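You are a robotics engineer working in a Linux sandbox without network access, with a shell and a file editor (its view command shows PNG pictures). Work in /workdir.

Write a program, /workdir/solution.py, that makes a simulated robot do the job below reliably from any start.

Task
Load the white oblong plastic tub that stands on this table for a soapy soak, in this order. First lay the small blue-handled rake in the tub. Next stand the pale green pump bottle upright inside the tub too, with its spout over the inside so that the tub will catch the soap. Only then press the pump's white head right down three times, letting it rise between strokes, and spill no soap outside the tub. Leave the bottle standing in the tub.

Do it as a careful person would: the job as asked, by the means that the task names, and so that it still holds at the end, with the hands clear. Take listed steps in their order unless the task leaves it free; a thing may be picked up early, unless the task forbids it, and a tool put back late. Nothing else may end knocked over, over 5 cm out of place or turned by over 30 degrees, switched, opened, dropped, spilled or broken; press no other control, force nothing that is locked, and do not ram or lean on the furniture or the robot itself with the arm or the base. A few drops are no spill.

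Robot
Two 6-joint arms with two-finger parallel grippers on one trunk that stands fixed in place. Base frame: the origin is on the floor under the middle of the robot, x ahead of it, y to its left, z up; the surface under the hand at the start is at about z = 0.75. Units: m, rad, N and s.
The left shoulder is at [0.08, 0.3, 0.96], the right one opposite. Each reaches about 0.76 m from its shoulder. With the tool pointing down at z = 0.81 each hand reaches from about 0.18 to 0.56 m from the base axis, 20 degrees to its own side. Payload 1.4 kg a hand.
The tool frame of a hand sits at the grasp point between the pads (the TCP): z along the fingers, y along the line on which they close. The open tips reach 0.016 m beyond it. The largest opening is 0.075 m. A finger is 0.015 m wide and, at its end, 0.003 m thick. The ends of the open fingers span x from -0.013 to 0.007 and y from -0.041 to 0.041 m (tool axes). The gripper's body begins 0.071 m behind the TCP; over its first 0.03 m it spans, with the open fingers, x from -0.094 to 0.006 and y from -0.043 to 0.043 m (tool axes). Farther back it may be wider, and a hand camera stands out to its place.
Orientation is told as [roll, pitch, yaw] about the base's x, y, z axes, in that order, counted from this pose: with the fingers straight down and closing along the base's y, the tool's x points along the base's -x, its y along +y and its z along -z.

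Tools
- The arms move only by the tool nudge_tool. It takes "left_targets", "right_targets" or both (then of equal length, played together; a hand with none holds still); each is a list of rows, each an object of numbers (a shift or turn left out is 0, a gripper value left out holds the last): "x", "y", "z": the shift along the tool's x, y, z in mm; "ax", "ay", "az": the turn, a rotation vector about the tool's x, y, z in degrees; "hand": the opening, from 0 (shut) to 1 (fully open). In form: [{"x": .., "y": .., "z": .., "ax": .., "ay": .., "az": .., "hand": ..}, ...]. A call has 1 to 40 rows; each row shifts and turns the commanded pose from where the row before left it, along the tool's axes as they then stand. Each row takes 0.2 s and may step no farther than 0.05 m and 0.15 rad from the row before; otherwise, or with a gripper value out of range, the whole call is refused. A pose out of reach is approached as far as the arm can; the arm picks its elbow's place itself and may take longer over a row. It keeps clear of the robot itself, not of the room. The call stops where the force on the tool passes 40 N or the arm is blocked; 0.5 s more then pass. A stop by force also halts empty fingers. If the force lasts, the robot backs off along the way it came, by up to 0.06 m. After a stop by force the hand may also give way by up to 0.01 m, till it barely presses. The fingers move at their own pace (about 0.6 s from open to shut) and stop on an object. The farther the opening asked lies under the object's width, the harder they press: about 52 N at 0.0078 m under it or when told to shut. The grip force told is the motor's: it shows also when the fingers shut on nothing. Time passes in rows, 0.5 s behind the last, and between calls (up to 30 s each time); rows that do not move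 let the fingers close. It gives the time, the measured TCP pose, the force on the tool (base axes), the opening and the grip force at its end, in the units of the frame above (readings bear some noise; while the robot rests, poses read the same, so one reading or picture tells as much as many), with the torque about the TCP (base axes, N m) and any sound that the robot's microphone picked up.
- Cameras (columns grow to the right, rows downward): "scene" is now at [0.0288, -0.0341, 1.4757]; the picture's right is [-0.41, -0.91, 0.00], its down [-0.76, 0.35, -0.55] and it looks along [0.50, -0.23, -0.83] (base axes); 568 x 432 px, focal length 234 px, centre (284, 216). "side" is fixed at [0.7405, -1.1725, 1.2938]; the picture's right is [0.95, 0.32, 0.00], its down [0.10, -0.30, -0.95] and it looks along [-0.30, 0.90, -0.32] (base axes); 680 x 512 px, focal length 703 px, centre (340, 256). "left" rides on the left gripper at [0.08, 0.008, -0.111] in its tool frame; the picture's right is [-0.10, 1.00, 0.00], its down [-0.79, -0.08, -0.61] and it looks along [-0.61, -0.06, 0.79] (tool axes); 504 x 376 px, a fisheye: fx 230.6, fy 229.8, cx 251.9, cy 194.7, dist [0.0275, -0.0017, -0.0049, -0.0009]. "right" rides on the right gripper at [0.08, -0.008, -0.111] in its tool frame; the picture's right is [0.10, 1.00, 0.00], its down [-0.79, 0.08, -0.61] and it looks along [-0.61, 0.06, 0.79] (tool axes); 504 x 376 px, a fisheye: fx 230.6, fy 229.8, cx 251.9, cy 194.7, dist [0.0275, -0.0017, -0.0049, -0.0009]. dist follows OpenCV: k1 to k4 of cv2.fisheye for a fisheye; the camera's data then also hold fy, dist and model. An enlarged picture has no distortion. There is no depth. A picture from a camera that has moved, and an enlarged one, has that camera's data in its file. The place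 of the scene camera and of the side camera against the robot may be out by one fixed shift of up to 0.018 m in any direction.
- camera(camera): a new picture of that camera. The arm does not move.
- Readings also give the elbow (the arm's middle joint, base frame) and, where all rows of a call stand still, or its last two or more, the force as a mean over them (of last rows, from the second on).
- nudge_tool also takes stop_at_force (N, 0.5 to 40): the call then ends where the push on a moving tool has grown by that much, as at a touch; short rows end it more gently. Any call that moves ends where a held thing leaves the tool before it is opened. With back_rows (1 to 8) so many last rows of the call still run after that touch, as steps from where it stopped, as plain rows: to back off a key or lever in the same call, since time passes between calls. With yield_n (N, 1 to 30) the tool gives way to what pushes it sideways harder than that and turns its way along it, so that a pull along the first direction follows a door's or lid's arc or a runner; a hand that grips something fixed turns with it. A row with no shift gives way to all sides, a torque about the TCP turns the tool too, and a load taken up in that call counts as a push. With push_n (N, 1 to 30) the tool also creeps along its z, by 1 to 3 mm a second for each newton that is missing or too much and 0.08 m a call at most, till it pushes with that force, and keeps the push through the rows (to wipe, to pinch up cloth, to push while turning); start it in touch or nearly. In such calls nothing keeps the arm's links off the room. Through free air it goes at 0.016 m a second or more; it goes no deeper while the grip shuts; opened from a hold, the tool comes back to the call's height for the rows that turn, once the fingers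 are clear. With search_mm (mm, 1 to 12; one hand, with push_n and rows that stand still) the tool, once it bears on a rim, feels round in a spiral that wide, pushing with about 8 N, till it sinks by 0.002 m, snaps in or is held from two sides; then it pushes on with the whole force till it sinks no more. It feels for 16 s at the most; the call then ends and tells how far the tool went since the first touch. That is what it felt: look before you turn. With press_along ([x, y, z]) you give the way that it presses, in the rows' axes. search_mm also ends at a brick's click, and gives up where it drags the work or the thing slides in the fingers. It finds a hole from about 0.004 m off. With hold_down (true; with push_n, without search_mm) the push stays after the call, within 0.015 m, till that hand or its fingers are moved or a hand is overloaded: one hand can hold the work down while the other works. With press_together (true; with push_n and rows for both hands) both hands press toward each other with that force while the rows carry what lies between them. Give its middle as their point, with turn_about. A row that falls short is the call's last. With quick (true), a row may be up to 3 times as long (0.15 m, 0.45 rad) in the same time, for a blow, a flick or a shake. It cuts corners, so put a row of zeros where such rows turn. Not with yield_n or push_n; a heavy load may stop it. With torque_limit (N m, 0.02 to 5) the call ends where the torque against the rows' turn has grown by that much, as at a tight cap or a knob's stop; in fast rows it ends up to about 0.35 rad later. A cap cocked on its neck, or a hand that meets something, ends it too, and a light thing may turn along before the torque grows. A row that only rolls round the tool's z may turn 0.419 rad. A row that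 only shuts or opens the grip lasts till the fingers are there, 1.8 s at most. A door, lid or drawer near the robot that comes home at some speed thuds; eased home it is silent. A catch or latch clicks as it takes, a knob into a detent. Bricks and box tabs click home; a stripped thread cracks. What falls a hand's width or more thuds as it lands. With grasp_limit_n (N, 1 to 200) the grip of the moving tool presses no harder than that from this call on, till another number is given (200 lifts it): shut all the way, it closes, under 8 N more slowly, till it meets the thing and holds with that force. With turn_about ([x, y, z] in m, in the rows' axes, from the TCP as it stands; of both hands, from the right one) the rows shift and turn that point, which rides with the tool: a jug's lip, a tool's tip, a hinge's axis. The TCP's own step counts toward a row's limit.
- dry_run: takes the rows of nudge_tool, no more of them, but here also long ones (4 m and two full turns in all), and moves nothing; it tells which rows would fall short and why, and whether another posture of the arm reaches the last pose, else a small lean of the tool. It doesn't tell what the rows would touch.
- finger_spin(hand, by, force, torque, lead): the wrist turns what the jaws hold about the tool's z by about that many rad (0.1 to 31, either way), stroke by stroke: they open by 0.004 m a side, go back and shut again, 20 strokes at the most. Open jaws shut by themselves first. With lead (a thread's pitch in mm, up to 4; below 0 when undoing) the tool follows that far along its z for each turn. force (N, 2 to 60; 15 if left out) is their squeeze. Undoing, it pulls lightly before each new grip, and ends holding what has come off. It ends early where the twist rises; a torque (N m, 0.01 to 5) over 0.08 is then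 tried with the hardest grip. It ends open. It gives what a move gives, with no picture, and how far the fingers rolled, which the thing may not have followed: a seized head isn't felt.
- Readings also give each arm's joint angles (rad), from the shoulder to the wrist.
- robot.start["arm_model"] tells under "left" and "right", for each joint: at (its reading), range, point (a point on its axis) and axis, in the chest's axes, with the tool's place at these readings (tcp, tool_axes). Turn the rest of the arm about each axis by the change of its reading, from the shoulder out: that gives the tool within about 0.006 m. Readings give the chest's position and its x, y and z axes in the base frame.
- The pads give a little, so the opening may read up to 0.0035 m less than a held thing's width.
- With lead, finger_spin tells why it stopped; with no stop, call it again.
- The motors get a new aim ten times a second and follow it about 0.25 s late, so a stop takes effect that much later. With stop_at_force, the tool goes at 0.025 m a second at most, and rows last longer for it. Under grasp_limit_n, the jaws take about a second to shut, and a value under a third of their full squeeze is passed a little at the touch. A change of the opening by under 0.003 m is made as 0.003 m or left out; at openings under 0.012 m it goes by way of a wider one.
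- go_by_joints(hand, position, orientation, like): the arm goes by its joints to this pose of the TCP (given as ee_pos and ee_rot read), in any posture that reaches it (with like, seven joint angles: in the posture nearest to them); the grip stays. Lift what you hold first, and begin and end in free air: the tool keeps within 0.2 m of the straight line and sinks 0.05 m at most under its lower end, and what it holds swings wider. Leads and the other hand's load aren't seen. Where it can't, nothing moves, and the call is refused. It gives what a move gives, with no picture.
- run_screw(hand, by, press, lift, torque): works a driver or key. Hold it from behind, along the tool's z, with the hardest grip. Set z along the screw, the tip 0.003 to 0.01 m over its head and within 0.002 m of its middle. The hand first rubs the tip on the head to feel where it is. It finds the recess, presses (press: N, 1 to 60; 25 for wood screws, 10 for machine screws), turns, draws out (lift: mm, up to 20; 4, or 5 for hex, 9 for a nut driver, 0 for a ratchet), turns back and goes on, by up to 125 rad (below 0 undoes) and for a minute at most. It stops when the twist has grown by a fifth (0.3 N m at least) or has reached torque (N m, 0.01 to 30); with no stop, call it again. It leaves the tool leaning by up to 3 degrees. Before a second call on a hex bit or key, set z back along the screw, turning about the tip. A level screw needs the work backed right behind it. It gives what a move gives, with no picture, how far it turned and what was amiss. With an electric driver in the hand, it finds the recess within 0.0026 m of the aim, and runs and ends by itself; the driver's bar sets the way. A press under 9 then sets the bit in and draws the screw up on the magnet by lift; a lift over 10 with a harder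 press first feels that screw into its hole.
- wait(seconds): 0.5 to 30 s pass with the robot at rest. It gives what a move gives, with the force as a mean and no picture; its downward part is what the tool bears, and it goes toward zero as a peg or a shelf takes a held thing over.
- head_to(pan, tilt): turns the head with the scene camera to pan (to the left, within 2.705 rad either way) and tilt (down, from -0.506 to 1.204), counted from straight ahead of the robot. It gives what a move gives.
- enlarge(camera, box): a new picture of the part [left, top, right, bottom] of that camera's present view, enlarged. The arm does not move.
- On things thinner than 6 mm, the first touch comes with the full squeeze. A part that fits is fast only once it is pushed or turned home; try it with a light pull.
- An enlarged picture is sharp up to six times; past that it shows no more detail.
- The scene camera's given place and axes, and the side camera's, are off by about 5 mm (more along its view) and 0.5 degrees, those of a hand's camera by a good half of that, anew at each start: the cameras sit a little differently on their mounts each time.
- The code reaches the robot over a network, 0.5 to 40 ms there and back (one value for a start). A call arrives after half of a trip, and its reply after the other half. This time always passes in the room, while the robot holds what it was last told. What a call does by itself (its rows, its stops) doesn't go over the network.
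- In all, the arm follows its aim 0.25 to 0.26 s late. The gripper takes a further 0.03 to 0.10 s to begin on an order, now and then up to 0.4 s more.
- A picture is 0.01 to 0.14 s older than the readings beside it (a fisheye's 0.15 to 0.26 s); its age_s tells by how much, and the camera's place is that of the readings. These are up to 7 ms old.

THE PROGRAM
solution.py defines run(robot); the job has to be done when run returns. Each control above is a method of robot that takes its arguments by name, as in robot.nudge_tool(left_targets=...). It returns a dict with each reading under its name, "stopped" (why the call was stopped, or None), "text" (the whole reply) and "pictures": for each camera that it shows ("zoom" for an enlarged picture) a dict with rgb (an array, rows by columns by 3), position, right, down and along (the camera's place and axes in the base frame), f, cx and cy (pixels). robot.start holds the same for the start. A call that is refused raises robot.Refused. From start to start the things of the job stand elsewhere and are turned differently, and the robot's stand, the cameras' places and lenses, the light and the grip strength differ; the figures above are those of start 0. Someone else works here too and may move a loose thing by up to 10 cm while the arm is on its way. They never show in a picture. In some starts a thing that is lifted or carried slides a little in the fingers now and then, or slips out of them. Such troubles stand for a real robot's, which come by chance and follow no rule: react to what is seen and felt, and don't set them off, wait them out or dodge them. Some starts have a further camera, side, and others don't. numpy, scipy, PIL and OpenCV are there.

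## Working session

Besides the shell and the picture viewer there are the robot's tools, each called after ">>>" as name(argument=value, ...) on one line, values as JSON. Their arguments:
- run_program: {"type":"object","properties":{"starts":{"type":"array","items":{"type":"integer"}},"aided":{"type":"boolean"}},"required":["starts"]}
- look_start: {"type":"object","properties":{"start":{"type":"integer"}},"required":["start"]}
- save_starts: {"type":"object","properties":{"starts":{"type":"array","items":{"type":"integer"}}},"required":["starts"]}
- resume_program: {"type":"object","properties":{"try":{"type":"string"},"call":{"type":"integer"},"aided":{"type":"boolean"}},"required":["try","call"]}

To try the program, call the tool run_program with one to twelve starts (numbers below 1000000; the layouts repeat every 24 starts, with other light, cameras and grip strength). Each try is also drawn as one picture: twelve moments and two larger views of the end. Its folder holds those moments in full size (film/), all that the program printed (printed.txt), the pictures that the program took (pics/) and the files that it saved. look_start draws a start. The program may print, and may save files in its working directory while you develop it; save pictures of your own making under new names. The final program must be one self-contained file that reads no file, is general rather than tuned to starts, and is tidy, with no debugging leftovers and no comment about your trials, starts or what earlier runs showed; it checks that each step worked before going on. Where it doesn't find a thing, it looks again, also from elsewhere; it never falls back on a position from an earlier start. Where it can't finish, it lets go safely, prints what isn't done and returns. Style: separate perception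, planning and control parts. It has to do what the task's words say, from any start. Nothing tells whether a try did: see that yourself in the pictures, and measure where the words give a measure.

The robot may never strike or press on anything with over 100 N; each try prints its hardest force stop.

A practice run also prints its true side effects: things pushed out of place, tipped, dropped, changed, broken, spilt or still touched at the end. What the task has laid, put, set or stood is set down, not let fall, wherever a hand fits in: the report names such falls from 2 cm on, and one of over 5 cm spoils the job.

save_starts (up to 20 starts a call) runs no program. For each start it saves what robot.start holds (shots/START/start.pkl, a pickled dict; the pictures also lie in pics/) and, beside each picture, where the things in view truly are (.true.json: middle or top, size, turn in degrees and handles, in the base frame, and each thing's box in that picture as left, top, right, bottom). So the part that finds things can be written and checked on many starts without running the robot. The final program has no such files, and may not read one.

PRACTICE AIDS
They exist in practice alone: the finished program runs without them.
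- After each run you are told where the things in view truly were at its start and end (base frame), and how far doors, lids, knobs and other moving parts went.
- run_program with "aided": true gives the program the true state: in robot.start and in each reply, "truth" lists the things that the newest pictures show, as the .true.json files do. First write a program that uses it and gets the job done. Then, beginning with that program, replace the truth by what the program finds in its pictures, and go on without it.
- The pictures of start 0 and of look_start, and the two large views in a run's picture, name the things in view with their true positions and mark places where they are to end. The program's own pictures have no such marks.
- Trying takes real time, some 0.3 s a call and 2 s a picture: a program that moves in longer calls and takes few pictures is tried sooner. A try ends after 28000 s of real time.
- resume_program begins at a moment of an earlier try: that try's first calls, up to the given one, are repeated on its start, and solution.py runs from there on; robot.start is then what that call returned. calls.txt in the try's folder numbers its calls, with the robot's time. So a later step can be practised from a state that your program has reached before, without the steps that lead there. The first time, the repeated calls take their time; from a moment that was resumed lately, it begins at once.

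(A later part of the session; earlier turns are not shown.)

```bash
cd /workdir && ls && wc -l src/*.py && cat src/d_control.py
```

```text
an.py
an1.pkl
an1.py
an2.py
build.py
dev.py
fits.py
mont.py
nt.sh
pics
runs
shots
solution.py
src
src_old1
start0
summ.py
surveys.py
t1.py
t2.py
t3.py
t4.py
t5.py
t6.py
t7.py
t8.py
t9.py
tools.py
v
  388 src/a_geometry.py
  555 src/b_perception.py
   40 src/base0.py
  270 src/c_planning.py
   28 src/cam0.py
  185 src/d_control.py
  423 src/e_job.py
   29 src/exp1.py
   22 src/z_debug.py
 1940 total


# ======================================================================================
# Control
# ======================================================================================

class Upset(Exception):
    """Things are not as planned. The job goes on from a new survey."""


class Stuck(Exception):
    """The job cannot be finished."""


class Rig:
    """The robot and its newest readings."""

    def __init__(self, robot):
        self.robot, self.readings = robot, dict(robot.start)

    def call(self, control, **arguments):
        try:
            reply = getattr(self.robot, control)(**arguments)
        except self.robot.Refused as refusal:
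            raise Upset(f"{control} was refused: {refusal}") from None
        self.readings.update(reply)
        trace("call", control, arguments, reply)  #DBG
        return reply

    def wait(self, seconds):
        self.call("wait", seconds=seconds)

    def picture(self, camera):
        return View(self.call("camera", camera=camera)["pictures"][camera])


class Head:
    """The head camera, whose frame is that of the map."""

    def __init__(self, rig):
        self.rig, self.pan, self.whole, self.raised = rig, None, None, 0.0

    def _corrected(self, view):
        return view.seen_from(view.pose.shifted(self.raised * UP))

    def face(self, pan):
        if pan != self.pan:
            self.rig.call("head_to", pan=pan, tilt=1.05)
            self.rig.wait(0.5)
            self.pan = pan

    def look(self):
        self.whole = self._corrected(self.rig.picture("scene"))
        return self.whole

    def zoom(self, point, radius):
        """An enlarged view of what lies within this distance of a point."""
        size = np.array(self.whole.grey.shape[::-1])
        half = np.minimum(radius / self.whole.pixel_size(point) * np.array([4 / 3, 1]), size / 2 - 2)
        centre = np.clip(self.whole.project(point), half + 1, size - half - 1)
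        box = [int(v) for v in (*(centre - half), *(centre + half))]
        reply = self.rig.call("enlarge", camera="scene", box=box)
        return self._corrected(View(reply["pictures"]["zoom"]))


class Limb:
    """One arm with its gripper and camera. Poses are in the frame of the map."""
    BRISK, GENTLE, CREEP = 0.03, 0.015, 0.005

    def __init__(self, rig, side):
        self.rig, self.side, self.arm = rig, side, Arm(side)
        self.aim, self.weight, self.doubt = self.read, 0.0, 0.03
        self.rest = Pose([0.28, 0.52 * self.arm.sign, 0.98], tool_turn(0.8 * self.arm.sign, 0.2))

    def _reading(self, name):
        return self.rig.readings[f"{self.side}_{name}"]

    @property
    def read(self):
        rot = Rotation.from_euler("xyz", self._reading("ee_rot")).as_matrix() @ FINGERS_DOWN
        return Pose(self._reading("ee_pos"), rot)

    @property
    def tool(self):
        return self.arm.as_true(self.read)

    @property
    def gap(self):
        return self._reading("finger_gap")

    @property
    def force(self):
        return np.array(self._reading("wrist_force"))

    def _send(self, rows, **options):
        for first in range(0, len(rows), 40):
            reply = self.rig.call("nudge_tool", **{f"{self.side}_targets": rows[first:first + 40]},
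                                  **options)
            if reply["stopped"]:
                self.aim = self.read
                raise Upset(f"the {self.side} arm was stopped: {reply['stopped']}")

    def _command(self, aims, step, **options):
        """Leads the commanded pose through the aims in even steps."""
        aims = Pose.joined(self.aim[None], aims)
        progress = np.concatenate([[0], np.cumsum(np.maximum.reduce([
            aims[1:].distance(aims[:-1]) / step, aims[1:].angle(aims[:-1]) / min(0.13, 6 * step),
            np.full(len(aims) - 1, 1e-6)]))])
        at = np.interp(np.linspace(0, progress[-1], int(np.ceil(progress[-1])) + 1), progress,
                       np.arange(len(aims)))
        index = np.minimum(at.astype(int), len(aims) - 2)
        poses = [aims[k].towards(aims[k + 1], share) for k, share in zip(index, at - index)]
        twists = [twist_between(a, b) * np.repeat([1000, 180 / np.pi], 3)
                  for a, b in zip(poses, poses[1:])]
        self.aim = aims[-1]
        self._send([dict(zip(("x", "y", "z", "ax", "ay", "az"), map(float, twist)))
                    for twist in (*twists, np.zeros(6))], **options)

    def straight(self, target, step=GENTLE, push=0.0, **options):
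        """Goes to the target, and pushes down there with that force."""
        self._command(self.arm.braced(target, push - self.weight)[None], step, **options)

    def settle(self, target, tolerance=0.0025, **options):
        """Goes to the target. The joints' friction stops them short, so the rest is added."""
        self.straight(target, **options)
        for _ in range(3):
            tool = self.tool
            if tool.distance(target) < tolerance and tool.angle(target) < 8 * tolerance:
                break
            self._command((self.aim @ tool.inverse() @ target)[None], self.GENTLE)

    def _check_aim(self):
        """In free air the tool rests near its aim. Where it doesn't, the robot has changed the aim."""
        resting = self.arm.braced(self.tool, -self.weight)
        if self.aim.distance(resting) > 0.014 or self.aim.angle(resting) > 0.055:
            note("  resync", (1000 * (self.aim.pos - resting.pos)).round(1), np.degrees(self.aim.angle(resting)).round(1))  #DBG
            self.aim = resting

    def follow(self, way, step=BRISK):
        self._check_aim()
        self._command(self.arm.braced(way[1:], -self.weight), step)

    def feel_down(self, target):
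        """Sinks along the upright through the target till something bears the tool, and eases off."""
        height, aside, least_lag = self.tool.pos[2], np.zeros(3), np.inf
        while height > target.pos[2] - 0.035:
            height -= np.clip((height - target.pos[2]) / 2, 0.005, 0.02)
            self.straight(Pose([*target.pos[:2], height], target.rot).shifted(aside), self.CREEP)
            miss, lag = target.pos - self.tool.pos, self.tool.pos[2] - height
            least_lag = min(least_lag, lag)
            note("    sink", (1000 * miss).round(1), round(1000 * lag, 1), self.force)  #DBG
            if lag - least_lag > (0.007 if miss[2] > -0.008 else 0.016):
                self._command(self.aim.shifted((lag - least_lag) * UP)[None], self.CREEP)
                break
            if lag - least_lag < 0.004:
                aside += 0.6 * miss * [1, 1, 0]

    def press(self, top, stroke):
        """Pushes down from the top, harder till it goes no deeper. Tells whether it met a stop."""
        for push in (14.0, 19.0, 24.0, 29.0):
            before = self.tool.pos[2]
            self.straight(top.shifted(-stroke * UP), self.CREEP, push)
            note("press", push, (1000 * (self.tool.pos - top.pos)).round(1), self.force)  #DBG
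            if self.tool.distance(top) > stroke + 0.014:
                return False
            if before - self.tool.pos[2] < 0.0015:
                return True
        return False

    def set_gap(self, gap):
        self._send([{"hand": float(gap / Hand.OPENING)}, {"x": 0.0}])

    def look(self, table, *hidden):
        """A view of the hand's camera, and whether it has found itself and calibrated the arm."""
        self._check_aim()
        view = self.rig.picture(self.side)
        view.hide_hand(self.read, self.gap)
        mount = self.read.inverse() @ view.pose
        camera = table.locate(view.seen_from(self.tool @ mount).without(*hidden), self.doubt)
        if camera is not None:
            self.arm.calibrate(self.read, camera @ mount.inverse())
            self.doubt = 0.02
        note("look", self.side, camera is not None, getattr(table, "debug", None), "tool", show(self.tool))  #DBG
        note("  error", (1000 * self.arm.error.pos).round(1), np.degrees(turn_vector(self.arm.error.rot)).round(1))  #DBG
        return view.seen_from(self.tool @ mount), camera is not None
```

```bash
cd /workdir && cat src/e_job.py
```

```text
# ======================================================================================
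# Keeping track of the things
# ======================================================================================

class World:
    """The map of the table, and the poses of the things that rest on it."""

    def __init__(self, head):
        self.head, self.table, self.scene = head, None, {}

    def in_tub(self, name):
        return name in self.scene and lies_in(self.scene.get("tub"), self.scene[name].pos)

    def put(self, name, pose):
        """Notes a thing's pose. What lies in the tub goes with it."""
        if name == "tub" and name in self.scene:
            pose = same_way_round(pose, self.scene[name])
            for other in [other for other in EVIDENCE if self.in_tub(other)]:
                self.scene[other] = pose @ self.scene[name].inverse() @ self.scene[other]
        self.scene[name] = pose

    def sighted(self, name, pose, view):
        """Notes a found thing. Which way it points is judged anew only if it has moved."""
        known = self.scene.get(name)
        if known and known.distance(pose) < 0.02 and known.angle(same_way_round(pose, known)) < 0.3:
            right_way_round(name, view, same_way_round(pose, known))  #DBG
            self.put(name, same_way_round(pose, known))
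        else:
            self.put(name, right_way_round(name, view, pose))

    def _clear(self, view, name):
        """The view without the bottle, which may hide a part of the named thing."""
        if name == "bottle" or "bottle" not in self.scene:
            return view
        return view.without(self.scene["bottle"].place(Bottle.HULL))

    def _find_tub(self):
        """Views of the table and the tub in them, from the first way of facing that shows it."""
        for pan in (0.0, 0.3, -0.3):
            self.head.face(pan)
            whole = self.head.look()
            halves = [self.head.zoom(np.array([0.42, y, TABLE_Z]), 0.26) for y in (0.2, -0.17)]
            tub = find_tub(halves, LEVEL)
            if tub is not None:
                return [whole, *halves], tub.pose
        raise Upset("the tub is not in sight")

    def survey(self, names, remap):
        """Finds the tub and the named things with the head. Returns the names of those missing."""
        views, tub = self._find_tub()
        close = self.head.zoom(tub.pos + 0.04 * UP, 0.18)
        tub = fit_outline(tub_edges, [close], tub, LEVEL).pose
        if self.table is None:
            self.head.raised = TABLE_Z - tub.pos[2]
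            close, *views = [view.seen_from(view.pose.shifted(self.head.raised * UP))
                             for view in (close, *views)]
        tub = fit_outline(tub_edges, [close], Pose.level(*tub.pos[:2], TABLE_Z, tub.yaw)).pose
        self.put("tub", tub)
        if remap:
            self.table = TableMap(views)
        missing = []
        for name in names:
            fit = best_fit([FINDERS[name](self._clear(half, name), tub) for half in views[1:]], 0.5)
            if fit is None:
                missing.append(name)
                keep("missing " + name, views[1], None); keep("missing " + name, views[2], None)  #DBG
                continue
            close = self._clear(self.head.zoom(fit.pose.pos + SHAPES[name].HEIGHT / 2 * UP, 0.13), name)
            keep("survey " + name, close, fit_outline(EDGES[name], [close], fit.pose, tub=tub))  #DBG
            self.sighted(name, fit_outline(EDGES[name], [close], fit.pose, tub=tub).pose, close)
        note("survey", {k: show(v) for k, v in self.scene.items()}, "missing", missing)  #DBG
        return missing

    def compare(self, view, located, needed):
        """Refits the needed thing in a hand's view, and makes sure that no other one has moved."""
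        for name in sorted(self.scene, key=lambda name: name != "tub"):
            known, tub = self.scene[name], self.scene["tub"]
            clear = self._clear(view, name)
            if name == needed == "tub":
                fit = fit_tub([clear], known)
            else:
                fit = fit_outline(EDGES[name], [clear], known, tub=tub)
            note("  refit" if name == needed else "    other", name, show(fit.pose), round(fit.share, 2), len(fit.edges.points), (1000 * (fit.pose.pos - known.pos)).round(1))  #DBG
            if name == needed or fit.share < 0.5: keep("refit " + name, clear, fit)  #DBG
            if fit.share >= 0.5:
                if name == needed:
                    self.put(name, fit.pose)
                if name == needed and located and fit.pose.distance(known) > 0.025:
                    raise Upset(f"the {name} has moved")
                continue
            if name == needed or located and len(fit.edges.points) > 30:
                found = FINDERS[name](clear, tub)
                note("    sought", name, found and (show(found.pose), round(found.share, 2)))  #DBG
                if found and found.share > 0.6 and found.pose.distance(known) > 0.025:
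                    self.put(name, found.pose)
                    raise Upset(f"the {name} has moved")
            if name == needed:
                raise Upset(f"the {name} is not where it was")


class Load:
    """A thing in a hand."""

    def __init__(self, limb, handling, thing, back):
        self.limb, self.handling, self.back = limb, handling, back
        self.name, self.shape = handling.name, handling.shape
        self.grasp = self.first_grasp = thing.inverse() @ limb.tool
        self.seen = True

    @property
    def pose(self):
        return self.limb.tool @ self.grasp.inverse()

    @property
    def gone(self):
        return self.limb.gap < 0.004

    @property
    def loose(self):
        return not self.seen or self.grasp.distance(self.first_grasp) > 0.012

    def refit(self, view, tub):
        fit = fit_held(self.name, view, self.pose, tub)
        self.seen = fit is not None
        note("  held", fit and (show(fit.pose), round(fit.share, 2), len(fit.edges.points), (twist_between(self.pose, fit.pose) * [1000, 1000, 1000, 57, 57, 57]).round(1)), "gap", self.limb.gap)  #DBG
        keep("held", view, fit)  #DBG
        if self.seen:
            self.grasp = fit.pose.inverse() @ self.limb.tool


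# ======================================================================================
# The job
# ======================================================================================

class Job:
    ROUNDS = 24
    STROKES = 3

    def __init__(self, robot):
        self.rig = Rig(robot)
        self.limbs = [Limb(self.rig, side) for side in SIDES]
        self.arms = [limb.arm for limb in self.limbs]
        self.world = World(Head(self.rig))
        self.scene = self.world.scene
        self.handlings = {"rake": rake_handling(), "bottle": bottle_handling()}
        self.load = None
        self.set_down = set()
        self.strokes = 0

    # ---- What is done

    def rake_laid(self):
        return "rake" in self.set_down and self.world.in_tub("rake")

    def bottle_stood(self):
        return ("bottle" in self.set_down and self.world.in_tub("bottle")
                and nozzle_inside(self.scene["tub"].inverse() @ self.scene["bottle"]) > 0.018)

    def steps_left(self):
        done = {"lay the rake in the tub": self.rake_laid(),
                "stand the bottle in the tub": self.bottle_stood(),
                f"press the pump ({self.strokes} of 3 strokes made)": self.strokes == self.STROKES}
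        return [step for step in done if not done[step]]

    # ---- Moving and looking

    def loaded(self, limb):
        return self.load is not None and self.load.limb is limb

    def way_to(self, limb, target):
        probes = Hand.probes(limb.gap)
        if self.loaded(limb):
            probes = np.concatenate([probes, at_height(self.load.grasp.local(self.load.shape.PROBES), 0)])
        return route(limb.arm, limb.tool, target, probes, Obstacles(self.scene))

    def follow(self, limb, way):
        limb.follow(way, 0.02 if self.loaded(limb) else limb.BRISK)

    def check_grip(self):
        if self.load is not None and self.load.gone:
            name, self.load.limb.weight, self.load = self.load.name, 0.0, None
            raise Upset(f"the {name} has slipped out of the fingers")

    def watch(self, limb, needed=None):
        """Looks with the hand's camera at what it carries and at the things that rest."""
        self.check_grip()
        if self.loaded(limb):
            view, located = limb.look(self.world.table, self.load.pose.place(self.load.shape.HULL))
            self.load.refit(view, self.scene["tub"])
            view = view.without(self.load.pose.place(self.load.shape.HULL))
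        else:
            view, located = limb.look(self.world.table)
        self.world.compare(view, located, needed)
        return view

    def go(self, limb, goal, needed):
        """Leads the hand round the things to goal(), and looks about after each leg of the way."""
        for _ in range(8):
            way = self.way_to(limb, goal())
            if way is None:
                raise Upset(f"the {limb.side} hand finds no way")
            leg = first_leg(way, 0.2 if self.loaded(limb) else np.inf)
            self.follow(limb, leg)
            if len(leg) == len(way):
                return self.watch(limb, needed)
            self.watch(limb)
        raise Upset(f"the {limb.side} hand does not arrive")

    def park(self, limb):
        """Takes the hand out of the head's view. What it holds stays upright and over the table."""
        for _ in range(3):
            targets = aside(limb.arm, self.load.pose, self.load.grasp) if self.loaded(limb) else [limb.rest]
            for target in targets:
                if limb.tool.distance(target) < 0.04:
                    return
                way = self.way_to(limb, target)
                if way is not None:
                    return self.follow(limb, way)
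            limb.straight(limb.tool.shifted(0.04 * UP))
        raise Stuck(f"the {limb.side} hand finds no way back")

    def search(self, name):
        """Looks for a thing from above with the free hands. Tells whether one has found it."""
        for limb in [limb for limb in self.limbs if not self.loaded(limb)]:
            for target in lookouts(limb.arm):
                way = self.way_to(limb, target)
                if way is None:
                    continue
                self.follow(limb, way)
                view, _ = limb.look(self.world.table)
                fit = FINDERS[name](view, self.scene["tub"])
                keep("search " + name, view, fit)  #DBG
                if fit is not None:
                    self.world.sighted(name, fit.pose, view)
                    return True
            self.park(limb)
        return False

    def survey(self):
        """Clears the view and finds all the things that rest."""
        self.rig.wait(0.5)
        self.check_grip()
        for limb in self.limbs:
            self.park(limb)
        names = [name for name in ("bottle", "rake") if self.load is None or name != self.load.name]
        for name in self.world.survey(names, remap=self.load is None):
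            if name == "rake" and self.rake_laid():
                continue  # The tub's wall or the bottle hides it from the head.
            self.scene.pop(name, None)
            if not self.search(name):
                raise Stuck(f"the {name} is nowhere to be seen")
            for limb in self.limbs:
                self.park(limb)

    # ---- Moving things

    def pick(self, limb, handling, grasp, back):
        name = handling.name

        def short_of_grasp(share):
            return self.scene[name] @ grasp.shifted(share * back)

        limb.set_gap(handling.opening)
        view = self.go(limb, lambda: short_of_grasp(1.0), name)
        right_way_round(name, view, self.scene[name])  #DBG
        limb.straight(short_of_grasp(1.0))
        limb.straight(short_of_grasp(0.4))
        self.watch(limb, name)
        limb.settle(short_of_grasp(0.0), stop_at_force=20)
        note("at grasp", show(short_of_grasp(0.0).inverse() @ limb.tool))  #DBG
        limb.set_gap(0.0)
        if abs(limb.gap - handling.width) > 0.005:
            limb.set_gap(handling.opening)
            limb.straight(short_of_grasp(1.0))
            raise Upset(f"the fingers have missed the {name}")
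        origin = self.scene.pop(name)
        self.set_down.discard(name)
        self.load, limb.weight = Load(limb, handling, origin, back), handling.weight
        limb.straight(limb.tool.shifted((LIFT + 0.005) * UP))
        self.watch(limb)
        if self.load.loose:
            self.lower(origin)
            raise Upset(f"the {name} has slid in the fingers")

    def lower(self, place):
        """Sets the load down on a place that is right under it, lets go and backs off."""
        load, limb = self.load, self.load.limb
        if load.pose.pos[2] - place.pos[2] > 0.06:
            limb.straight(place.shifted(0.045 * UP) @ load.grasp)
            self.watch(limb)
        limb.feel_down(place @ load.grasp)
        note("down", show(load.pose), "for", show(place), limb.force)  #DBG
        if load.seen and load.pose.pos[2] - place.pos[2] > 0.007:
            self.watch(limb)
            if load.seen and load.pose.pos[2] - place.pos[2] > 0.007:
                limb.straight(limb.tool.shifted(0.03 * UP))
                raise Upset(f"something is under the {load.name}")
        self.check_grip()
        self.scene[load.name] = Pose.level(*load.pose.pos[:2], place.pos[2], load.pose.yaw)
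        limb.weight, self.load = 0.0, None
        limb.set_gap(load.handling.release)
        limb.straight(self.scene[load.name] @ load.grasp.shifted(load.back))
        if self.world.in_tub(load.name):
            self.set_down.add(load.name)
        self.watch(limb, load.name)

    def deliver(self, transfer):
        """Carries the load to the best place that it can reach, and sets it down."""
        load, limb = self.load, self.load.limb
        places, lifts = transfer.best_places(limb.arm, load.grasp, load.back)
        for place, lift in zip(places[:20], lifts):
            if self.way_to(limb, place.shifted(lift * UP) @ load.grasp) is not None:
                break
        else:
            return self.put_aside()
        note("place", show(place), lift)  #DBG
        into_tub = lies_in(self.scene["tub"], place.pos)
        local = self.scene["tub"].inverse() @ place

        def over_place(height):
            return (self.scene["tub"] @ local if into_tub else place).shifted(height * UP)

        self.go(limb, lambda: over_place(lift) @ load.grasp, "tub" if into_tub else None)
        limb.settle(over_place(lift) @ load.grasp, 0.005)
        self.lower(over_place(0.0))

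    def put_aside(self):
        """Sets the load down on the table, out of the way."""
        self.park(self.load.limb)
        pose = self.load.pose
        self.lower(Pose([*pose.pos[:2], TABLE_Z], pose.rot))

    def move(self, name):
        """Takes the thing into the tub, or to a place from where that is within reach."""
        handling = self.handlings[name]
        transfer = Transfer(handling, self.scene, self.world.table, self.arms)
        if self.load is None:
            cost, arm, k = transfer.best_grasp(self.scene[name], handling.opening)
            note("plan", name, cost, arm, k, show(handling.grasps[k]))  #DBG
            if not np.isfinite(cost):
                raise Stuck(f"no hand can bring the {name} into the tub")
            self.pick(self.limbs[arm], handling, handling.grasps[k], handling.backs[k])
        self.deliver(transfer)

    # ---- Pumping

    def pump(self):
        costs = np.array([press_poses(arm, self.scene["bottle"][None])[1][0] for arm in self.arms])
        arm, k = np.unravel_index(costs.argmin(), costs.shape)
        if not np.isfinite(costs.min()):
            self.set_down.discard("bottle")
            raise Upset("the pump is out of reach")
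        limb = self.limbs[arm]

        def over_pump(height):
            return press_poses(limb.arm, self.scene["bottle"][None])[0][0, k].shifted(height * UP)

        limb.set_gap(0.0)
        self.go(limb, lambda: over_pump(0.03), "bottle")
        while self.strokes < self.STROKES:
            for _ in range(3):
                limb.settle(over_pump(0.012), 0.003)
                view = self.watch(limb, "bottle")
                right_way_round("bottle", view, self.scene["bottle"])  #DBG
                note("    risen", spout_evidence(view, self.scene["bottle"].shifted(-0.013 * UP)))  #DBG
                if limb.tool.distance(over_pump(0.012)) < 0.005:
                    break
            if not self.bottle_stood():
                raise Upset("the spout is not over the tub")
            at_stop = limb.press(over_pump(0.0), Bottle.STROKE)
            self.rig.picture(limb.side)  #DBG
            limb.straight(over_pump(0.015))
            if not at_stop:
                raise Upset("the fingers have missed the pump")
            self.strokes += 1
            self.rig.wait(1.0)
        limb.straight(over_pump(0.035))

    # ---- The whole job

    def work(self):
        for limb in self.limbs:
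            limb.straight(limb.tool.shifted(0.09 * UP), limb.BRISK)
        for _ in range(self.ROUNDS):
            try:
                self.survey()
                if self.load is not None:
                    self.move(self.load.name)
                elif not self.rake_laid():
                    self.move("rake")
                elif not self.bottle_stood():
                    self.move("bottle")
                elif self.strokes < self.STROKES:
                    self.pump()
                else:
                    return
            except Upset as upset:
                note("UPSET", upset)  #DBG
                print(f"Looking again: {upset}.")
        raise Stuck("too much has gone amiss")

    def let_go(self):
        """Sets down what a hand still holds, and takes the hands away."""
        with contextlib.suppress(Upset, Stuck):
            if self.load is not None:
                self.put_aside()
        for limb in self.limbs:
            with contextlib.suppress(Upset, Stuck):
                self.park(limb)


def run(robot):
    job = Job(robot)
    try:
        job.work()
        print("Done: rake and bottle are in the tub, and the pump was pressed three times.")
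    except (Upset, Stuck) as reason:
        job.let_go()
        print(f"Stopped: {reason}. Not done: {'; '.join(job.steps_left()) or 'the last check'}.")
    finally:  #DBG
        dump()  #DBG
```

```bash
cd /workdir && cat src/a_geometry.py
```

```text
"""Lay the rake in the tub, stand the pump bottle in it, and pump soap three times.

The head camera maps the marbled table top and finds the things on it. Each hand camera
locates itself in that map by the marbling, which removes the errors of the arm's readings.
"""
import contextlib
import copy
from dataclasses import dataclass

import cv2
import numpy as np
from scipy.spatial.transform import Rotation

SIDES = ("left", "right")
TABLE_Z = 0.75
UP = np.array([0.0, 0.0, 1.0])


# ======================================================================================
# Geometry
# ======================================================================================

def unit(v):
    return v / np.maximum(np.linalg.norm(v, axis=-1, keepdims=True), 1e-12)


def wrap(angle):
    return (angle + np.pi) % (2 * np.pi) - np.pi


def turn(vector):
    """Rotation matrices of rotation vectors."""
    vector = np.array(vector, float)
    return Rotation.from_rotvec(vector.reshape(-1, 3)).as_matrix().reshape(vector.shape + (3,))


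def turn_vector(rot):
    return Rotation.from_matrix(rot).as_rotvec()


def yaw_turn(angle):
    return turn(np.multiply.outer(angle, UP))


class Pose:
    """A rigid placement, or an array of them."""

    def __init__(self, pos=(0.0, 0.0, 0.0), rot=np.eye(3)):
        pos, rot = np.asarray(pos, float), np.asarray(rot, float)
        shape = np.broadcast_shapes(pos.shape[:-1], rot.shape[:-2])
        self.pos = np.broadcast_to(pos, shape + (3,))
        self.rot = np.broadcast_to(rot, shape + (3, 3))

    @staticmethod
    def level(x, y, z, yaw):
        return Pose(np.stack(np.broadcast_arrays(x, y, z), -1), yaw_turn(yaw))

    def __matmul__(self, other):
        return Pose(self.pos + (self.rot @ other.pos[..., None])[..., 0], self.rot @ other.rot)

    def __getitem__(self, index):
        return Pose(self.pos[index], self.rot[index])

    def __len__(self):
        return len(self.pos)

    @staticmethod
    def joined(*arrays):
        return Pose(np.concatenate([a.pos for a in arrays]), np.concatenate([a.rot for a in arrays]))

    def inverse(self):
        back = np.swapaxes(self.rot, -1, -2)
        return Pose(-(back @ self.pos[..., None])[..., 0], back)

    def place(self, points):
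        """Local points (n, 3) in the outer frame."""
        return points @ np.swapaxes(self.rot, -1, -2) + self.pos[..., None, :]

    def local(self, points):
        return (points - self.pos[..., None, :]) @ self.rot

    def shifted(self, by):
        return Pose(self.pos + by, self.rot)

    def towards(self, other, share):
        """The poses at these shares of the straight way to another pose."""
        share = np.asarray(share, float)[..., None]
        swing = turn_vector(self.rot.T @ other.rot)
        return Pose(self.pos + share * (other.pos - self.pos), self.rot @ turn(share * swing))

    def distance(self, other):
        return np.linalg.norm(self.pos - other.pos, axis=-1)

    def angle(self, other):
        trace = np.einsum("...ij,...ij->...", self.rot, other.rot)
        return np.arccos(np.clip((trace - 1) / 2, -1, 1))

    @property
    def yaw(self):
        return np.arctan2(self.rot[..., 1, 0], self.rot[..., 0, 0])

    @property
    def tilt(self):
        return np.arccos(np.clip(self.rot[..., 2, 2], -1, 1))


FINGERS_DOWN = np.diag([-1.0, 1.0, -1.0])


def tool_turn(heading, lean):
    """The tool pointing down, its camera side away from heading, the tips leaning to heading."""
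    return yaw_turn(heading) @ turn(np.multiply.outer(lean, [0.0, -1.0, 0.0])) @ FINGERS_DOWN


def grid(*axes):
    """All combinations of the axes' values, as one flat array for each axis."""
    return [a.ravel() for a in np.meshgrid(*axes, indexing="ij")]


def box_distance(points, half, radius=0.0):
    """Signed distance to a centred box with rounded edges, in two or three dimensions."""
    beyond = np.abs(points) - (np.asarray(half) - radius)
    return np.linalg.norm(np.maximum(beyond, 0), axis=-1) + np.minimum(beyond.max(-1), 0) - radius


def rod_distance(points, a, b, radius):
    a, b = np.asarray(a), np.asarray(b)
    share = np.clip((points - a) @ (b - a) / np.sum((b - a) ** 2), 0, 1)
    return np.linalg.norm(points - a - share[..., None] * (b - a), axis=-1) - radius


def upright_distance(flat_distance, z, low, high):
    """Signed distance to a flat shape that is drawn out from low to high."""
    beyond = np.stack([flat_distance, np.maximum(low - z, z - high)], -1)
    return np.linalg.norm(np.maximum(beyond, 0), axis=-1) + np.minimum(beyond.max(-1), 0)


def rounded_outline(half, radius, spacing):
    """Evenly spaced points of a rounded rectangle, with their outward normals."""
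    angle = np.repeat(np.arange(4), 9) * np.pi / 2 + np.tile(np.linspace(0, np.pi / 2, 9), 4)
    corner = np.repeat([[1, 1], [-1, 1], [-1, -1], [1, -1]], 9, 0) * (np.asarray(half) - radius)
    ring = corner + radius * np.stack([np.cos(angle), np.sin(angle)], -1)
    points, along = resample(ring, spacing)
    return points, np.stack([along[:, 1], -along[:, 0]], -1)


def resample(ring, spacing, measured=None):
    """Evenly spaced points of a closed polygon, with its direction at each."""
    measured = ring if measured is None else measured
    steps = np.linalg.norm(np.roll(measured, -1, 0) - measured, axis=1)
    ends = np.cumsum(steps)
    at = np.arange(spacing / 2, ends[-1], spacing)
    index = np.searchsorted(ends, at)
    edge = (np.roll(ring, -1, 0) - ring)[index]
    share = 1 - (ends[index] - at) / steps[index]
    return ring[index] + share[:, None] * edge, unit(edge)


def at_height(flat, z):
    return np.column_stack([flat, np.full(len(flat), z)])


def rounded_box(half, radius, centre, edge_radius=None):
    """Surface points of a box with rounded upright edges and rounded top and bottom edges."""
    edge_radius = radius if edge_radius is None else edge_radius
    sx, sy, sz, around, over = grid([-1, 1], [-1, 1], [-1, 1], np.linspace(0, np.pi / 2, 6),
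                                    np.linspace(0, np.pi / 2, 5))
    out = radius - edge_radius * (1 - np.cos(over))
    return np.stack([sx * (half[0] - radius + out * np.cos(around)),
                     sy * (half[1] - radius + out * np.sin(around)),
                     sz * (half[2] - edge_radius * (1 - np.sin(over)))], -1) + centre


def rings(*radius_and_z):
    angle = np.linspace(0, 2 * np.pi, 28, endpoint=False)
    return np.concatenate([np.stack([r * np.cos(angle), r * np.sin(angle), np.full(28, z)], -1)
                           for r, z in radius_and_z])


# ======================================================================================
# Shapes, each in a frame of its own that has its origin on the surface it rests on
# ======================================================================================

class Tub:
    """x runs along the tub."""
    HALF = np.array([0.135, 0.075])
    CORNER = 0.018
    WALL = 0.0026
    HEIGHT = 0.075
    FLOOR = 0.004
    FLOOR_HALF = np.array([0.127, 0.067])

    @classmethod
    def inside(cls, points):
        """How far points lie within the rim, seen from above."""
        return -box_distance(points[..., :2], cls.HALF - cls.WALL, cls.CORNER - cls.WALL)

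    @classmethod
    def distance(cls, points):
        """Distance to the walls."""
        flat = np.abs(cls.inside(points) + cls.WALL / 2) - cls.WALL
        return upright_distance(flat, points[..., 2], 0.0, cls.HEIGHT)


class Bottle:
    """x runs along the spout."""
    HALF = np.array([0.0277, 0.0376, 0.051])
    CORNER = 0.012
    EDGE = 0.010
    NECK = 0.016
    COLLAR_TOP = 0.127
    HEAD_BOTTOM = 0.155
    TOP = 0.171
    STROKE = 0.013
    SPOUT = np.array([[0.0, 0.0, 0.162], [0.068, 0.0, 0.158]])
    SPOUT_RADIUS = 0.004
    NOZZLE = np.array([0.068, 0.0, 0.144])

    BODY = rounded_box(HALF, CORNER, HALF[2] * UP, EDGE)
    COLLAR = rings((NECK, 2 * HALF[2]), (NECK, COLLAR_TOP))
    HEAD = rings((NECK - 0.0005, HEAD_BOTTOM), (NECK, TOP - 0.005), (0.0125, TOP))
    FOOTPRINT = at_height(rounded_outline(HALF[:2], CORNER, 0.012)[0], 0.0)
    PROBES = np.concatenate([FOOTPRINT, FOOTPRINT + 0.06 * UP, np.linspace(*SPOUT, 5)])
    HULL = np.concatenate([FOOTPRINT[::2], FOOTPRINT[::2] + 0.1 * UP, HEAD[28:56:5]])
    HEIGHT = TOP

    @classmethod
    def body_distance(cls, points):
        return box_distance(points - cls.HALF[2] * UP, cls.HALF, cls.EDGE)

    @classmethod
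    def spout_distance(cls, points):
        return np.minimum(rod_distance(points, *cls.SPOUT, cls.SPOUT_RADIUS),
                          rod_distance(points, cls.SPOUT[1], cls.NOZZLE, cls.SPOUT_RADIUS))

    @classmethod
    def neck_distance(cls, points):
        out, z = np.linalg.norm(points[..., :2], axis=-1), points[..., 2]
        return np.minimum.reduce([
            upright_distance(out - cls.NECK, z, cls.HALF[2], cls.COLLAR_TOP),
            upright_distance(out - 0.005, z, cls.HALF[2], cls.TOP),
            upright_distance(out - cls.NECK, z, cls.HEAD_BOTTOM, cls.TOP)])

    @classmethod
    def distance(cls, points):
        return np.minimum.reduce([cls.body_distance(points), cls.neck_distance(points),
                                  cls.spout_distance(points)])


class Rake:
    """The origin is under the middle of the handle; x runs to the tines."""
    HALF = np.array([0.040, 0.009, 0.0065])
    EDGE = 0.004
    TINES_END = 0.082
    TINES_HALF_WIDTH = 0.019
    HEIGHT = 2 * HALF[2]

    BODY = rounded_box(HALF, EDGE, HALF[2] * UP)
    FLANK = np.linspace([-HALF[0], HALF[1], 0.0], [TINES_END, TINES_HALF_WIDTH, 0.0], 9)
    FOOTPRINT = np.concatenate([FLANK, FLANK * [1, -1, 1]])
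    PROBES = FOOTPRINT
    HULL = np.concatenate([FOOTPRINT[::2], FOOTPRINT[::2] + HEIGHT * UP])

    @classmethod
    def half_width(cls, x):
        return np.interp(x, [cls.HALF[0], cls.TINES_END], [cls.HALF[1], cls.TINES_HALF_WIDTH])

    @classmethod
    def distance(cls, points):
        x, y, z = np.moveaxis(points, -1, 0)
        across = np.abs(y) - cls.half_width(x)
        flat = upright_distance(across, x, -cls.HALF[0], cls.TINES_END)
        return upright_distance(flat, z, 0.0, cls.HEIGHT)


class Hand:
    """In the tool frame. A finger is a plate; its profile is given in x and z."""
    OPENING = 0.075
    TIP = 0.016
    PALM = -0.052
    BLADE = np.array([[0.007, 0.016], [-0.006, 0.016], [-0.049, -0.025], [-0.049, PALM],
                      [0.007, PALM]])
    TAIL = np.array([[-0.049, -0.025], [-0.093, -0.040], [-0.093, PALM], [-0.049, PALM]])
    CAMERA = np.array([0.087, 0.0, -0.120])
    WRIST = np.array([-0.044, 0.0, -0.1663])

    @classmethod
    def finger(cls, profile, sign, gap):
        """Points on both faces of a finger, at these places of its profile."""
        x, z = profile.T
        thickness = np.interp(z, [-0.043, -0.010, cls.TIP], [0.022, 0.008, 0.003])
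        return np.concatenate([np.stack([x, sign * (gap / 2 + t), z], -1)
                               for t in (0 * thickness, thickness)])

    @classmethod
    def palm(cls, gap, xs=(-0.094, 0.006), shares=(-1, 1)):
        half = max(0.043, gap / 2 + 0.022)
        return np.stack(grid(xs, half * np.array(shares), [cls.PALM, -0.075]), -1)

    @classmethod
    def probes(cls, gap):
        """Balls that cover the hand, as rows of x, y, z and radius."""
        profile = np.concatenate([cls.BLADE[:2], resample(cls.BLADE, 0.012)[0],
                                  resample(cls.TAIL, 0.016)[0]])
        points = np.concatenate([cls.finger(profile, -1, gap), cls.finger(profile, 1, gap),
                                 cls.palm(gap, np.linspace(-0.094, 0.006, 5), np.linspace(-1, 1, 7))])
        balls = [[*cls.CAMERA, 0.03], [cls.WRIST[0], 0.0, -0.11, 0.04], [*cls.WRIST, 0.045]]
        return np.concatenate([at_height(points, 0.0), balls])


class Beam:
    """The beam that bears the arms, in the base frame."""
    HEIGHT = 0.89

    @classmethod
    def distance(cls, points):
        return upright_distance(points[..., 0] - 0.15, points[..., 2], 0.0, cls.HEIGHT)


class Arm:
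    """Kinematics of one arm, and how the tool truly lies against its readings."""
    UPPER, FORE, LINK, SHOULDER_OUT, CRANK = 0.264, 0.2522, 0.074, 0.02, 0.2403
    LIMITS = np.array([[-1.7, 1.7], [-1.535, 2.059], [0.035, 3.054], [-1.535, 1.535],
                       [-1.535, 1.535], [-2.059, 2.059]])
    STIFFNESS = np.array([80.0, 80.0, 80.0, 10.0, 10.0, 10.0])

    def __init__(self, side):
        self.sign = 1 if side == "left" else -1
        self.base = np.array([0.06, 0.3 * self.sign, 0.96])
        self.error = Pose()

    def as_true(self, read):
        return Pose(read.pos + self.error.pos, read.rot @ self.error.rot)

    def as_read(self, tool):
        return Pose(tool.pos - self.error.pos, tool.rot @ self.error.rot.T)

    def calibrate(self, read, tool):
        self.error = Pose(tool.pos - read.pos, read.rot.T @ tool.rot)

    def solve(self, tool):
        """For tool poses: the spare reach, the joints' angles, and each joint's place and axis."""
        tool = self.as_read(tool)
        wrist = (tool @ Pose(Hand.WRIST)).pos
        out = unit((wrist - self.base) * [1, 1, 0])
        aside = np.cross(UP, out)
        fingers = tool.rot[..., 2]
        swing = np.sum(fingers * aside, -1)
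        link = unit(fingers - swing[..., None] * aside)
        hinge = np.cross(link, aside)
        shoulder = self.base + self.SHOULDER_OUT * out
        forearm_end = wrist - self.LINK * link
        ahead, up = np.sum((forearm_end - shoulder) * out, -1), (forearm_end - shoulder)[..., 2]
        span = np.hypot(ahead, up)
        bend = np.arccos(np.clip((span ** 2 - self.UPPER ** 2 - self.FORE ** 2)
                                 / (2 * self.UPPER * self.FORE), -1, 1))
        rise = np.arctan2(up, ahead) + np.arctan2(self.FORE * np.sin(bend),
                                                  self.UPPER + self.FORE * np.cos(bend))
        elbow = shoulder + self.UPPER * (np.cos(rise)[..., None] * out + np.sin(rise)[..., None] * UP)
        link_rise = np.arctan2(np.sum(link * out, -1), -link[..., 2]) - np.pi / 2
        roll = np.arctan2(np.sum(tool.rot[..., 1] * hinge, -1), -np.sum(tool.rot[..., 0] * hinge, -1))
        angles = np.stack([np.arctan2(out[..., 1], out[..., 0]), np.pi / 2 - rise, bend + self.CRANK,
                           rise - bend - link_rise - self.CRANK, np.arcsin(swing), roll], -1)
        places = np.stack([np.broadcast_to(self.base, wrist.shape), shoulder, elbow, forearm_end,
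                           wrist, wrist], -2)
        axes = np.stack([np.broadcast_to(UP, wrist.shape), aside, aside, aside, hinge, fingers], -2)
        return self.UPPER + self.FORE - span, angles, places, axes

    def braced(self, tool, force):
        """What to command so that the soft joints hold the tool there under an upward force."""
        _, _, places, axes = self.solve(tool)
        read = self.as_read(tool)
        shifts = np.cross(axes, read.pos[..., None, :] - places)
        give = np.asarray(force)[..., None, None] * shifts[..., 2:] / self.STIFFNESS[:, None]
        return Pose(read.pos - np.sum(give * shifts, -2), turn(-np.sum(give * axes, -2)) @ read.rot)

    def polar(self, tool):
        """A pose as bearing, radius, height, heading against the bearing, and the turn left over."""
        x, y, _ = tool.pos - self.base
        bearing, heading = np.arctan2(y, x), np.arctan2(-tool.rot[0, 1], tool.rot[1, 1])
        rest = turn_vector(yaw_turn(-heading) @ tool.rot @ FINGERS_DOWN)
        return np.array([bearing, np.hypot(x, y), tool.pos[2], wrap(heading - bearing), *rest])

    def from_polar(self, values):
        bearing, radius, z, heading = np.moveaxis(values[..., :4], -1, 0)
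        level = Pose.level(self.base[0] + radius * np.cos(bearing),
                           self.base[1] + radius * np.sin(bearing), z, bearing + heading)
        return level @ Pose(rot=turn(values[..., 4:]) @ FINGERS_DOWN)
```

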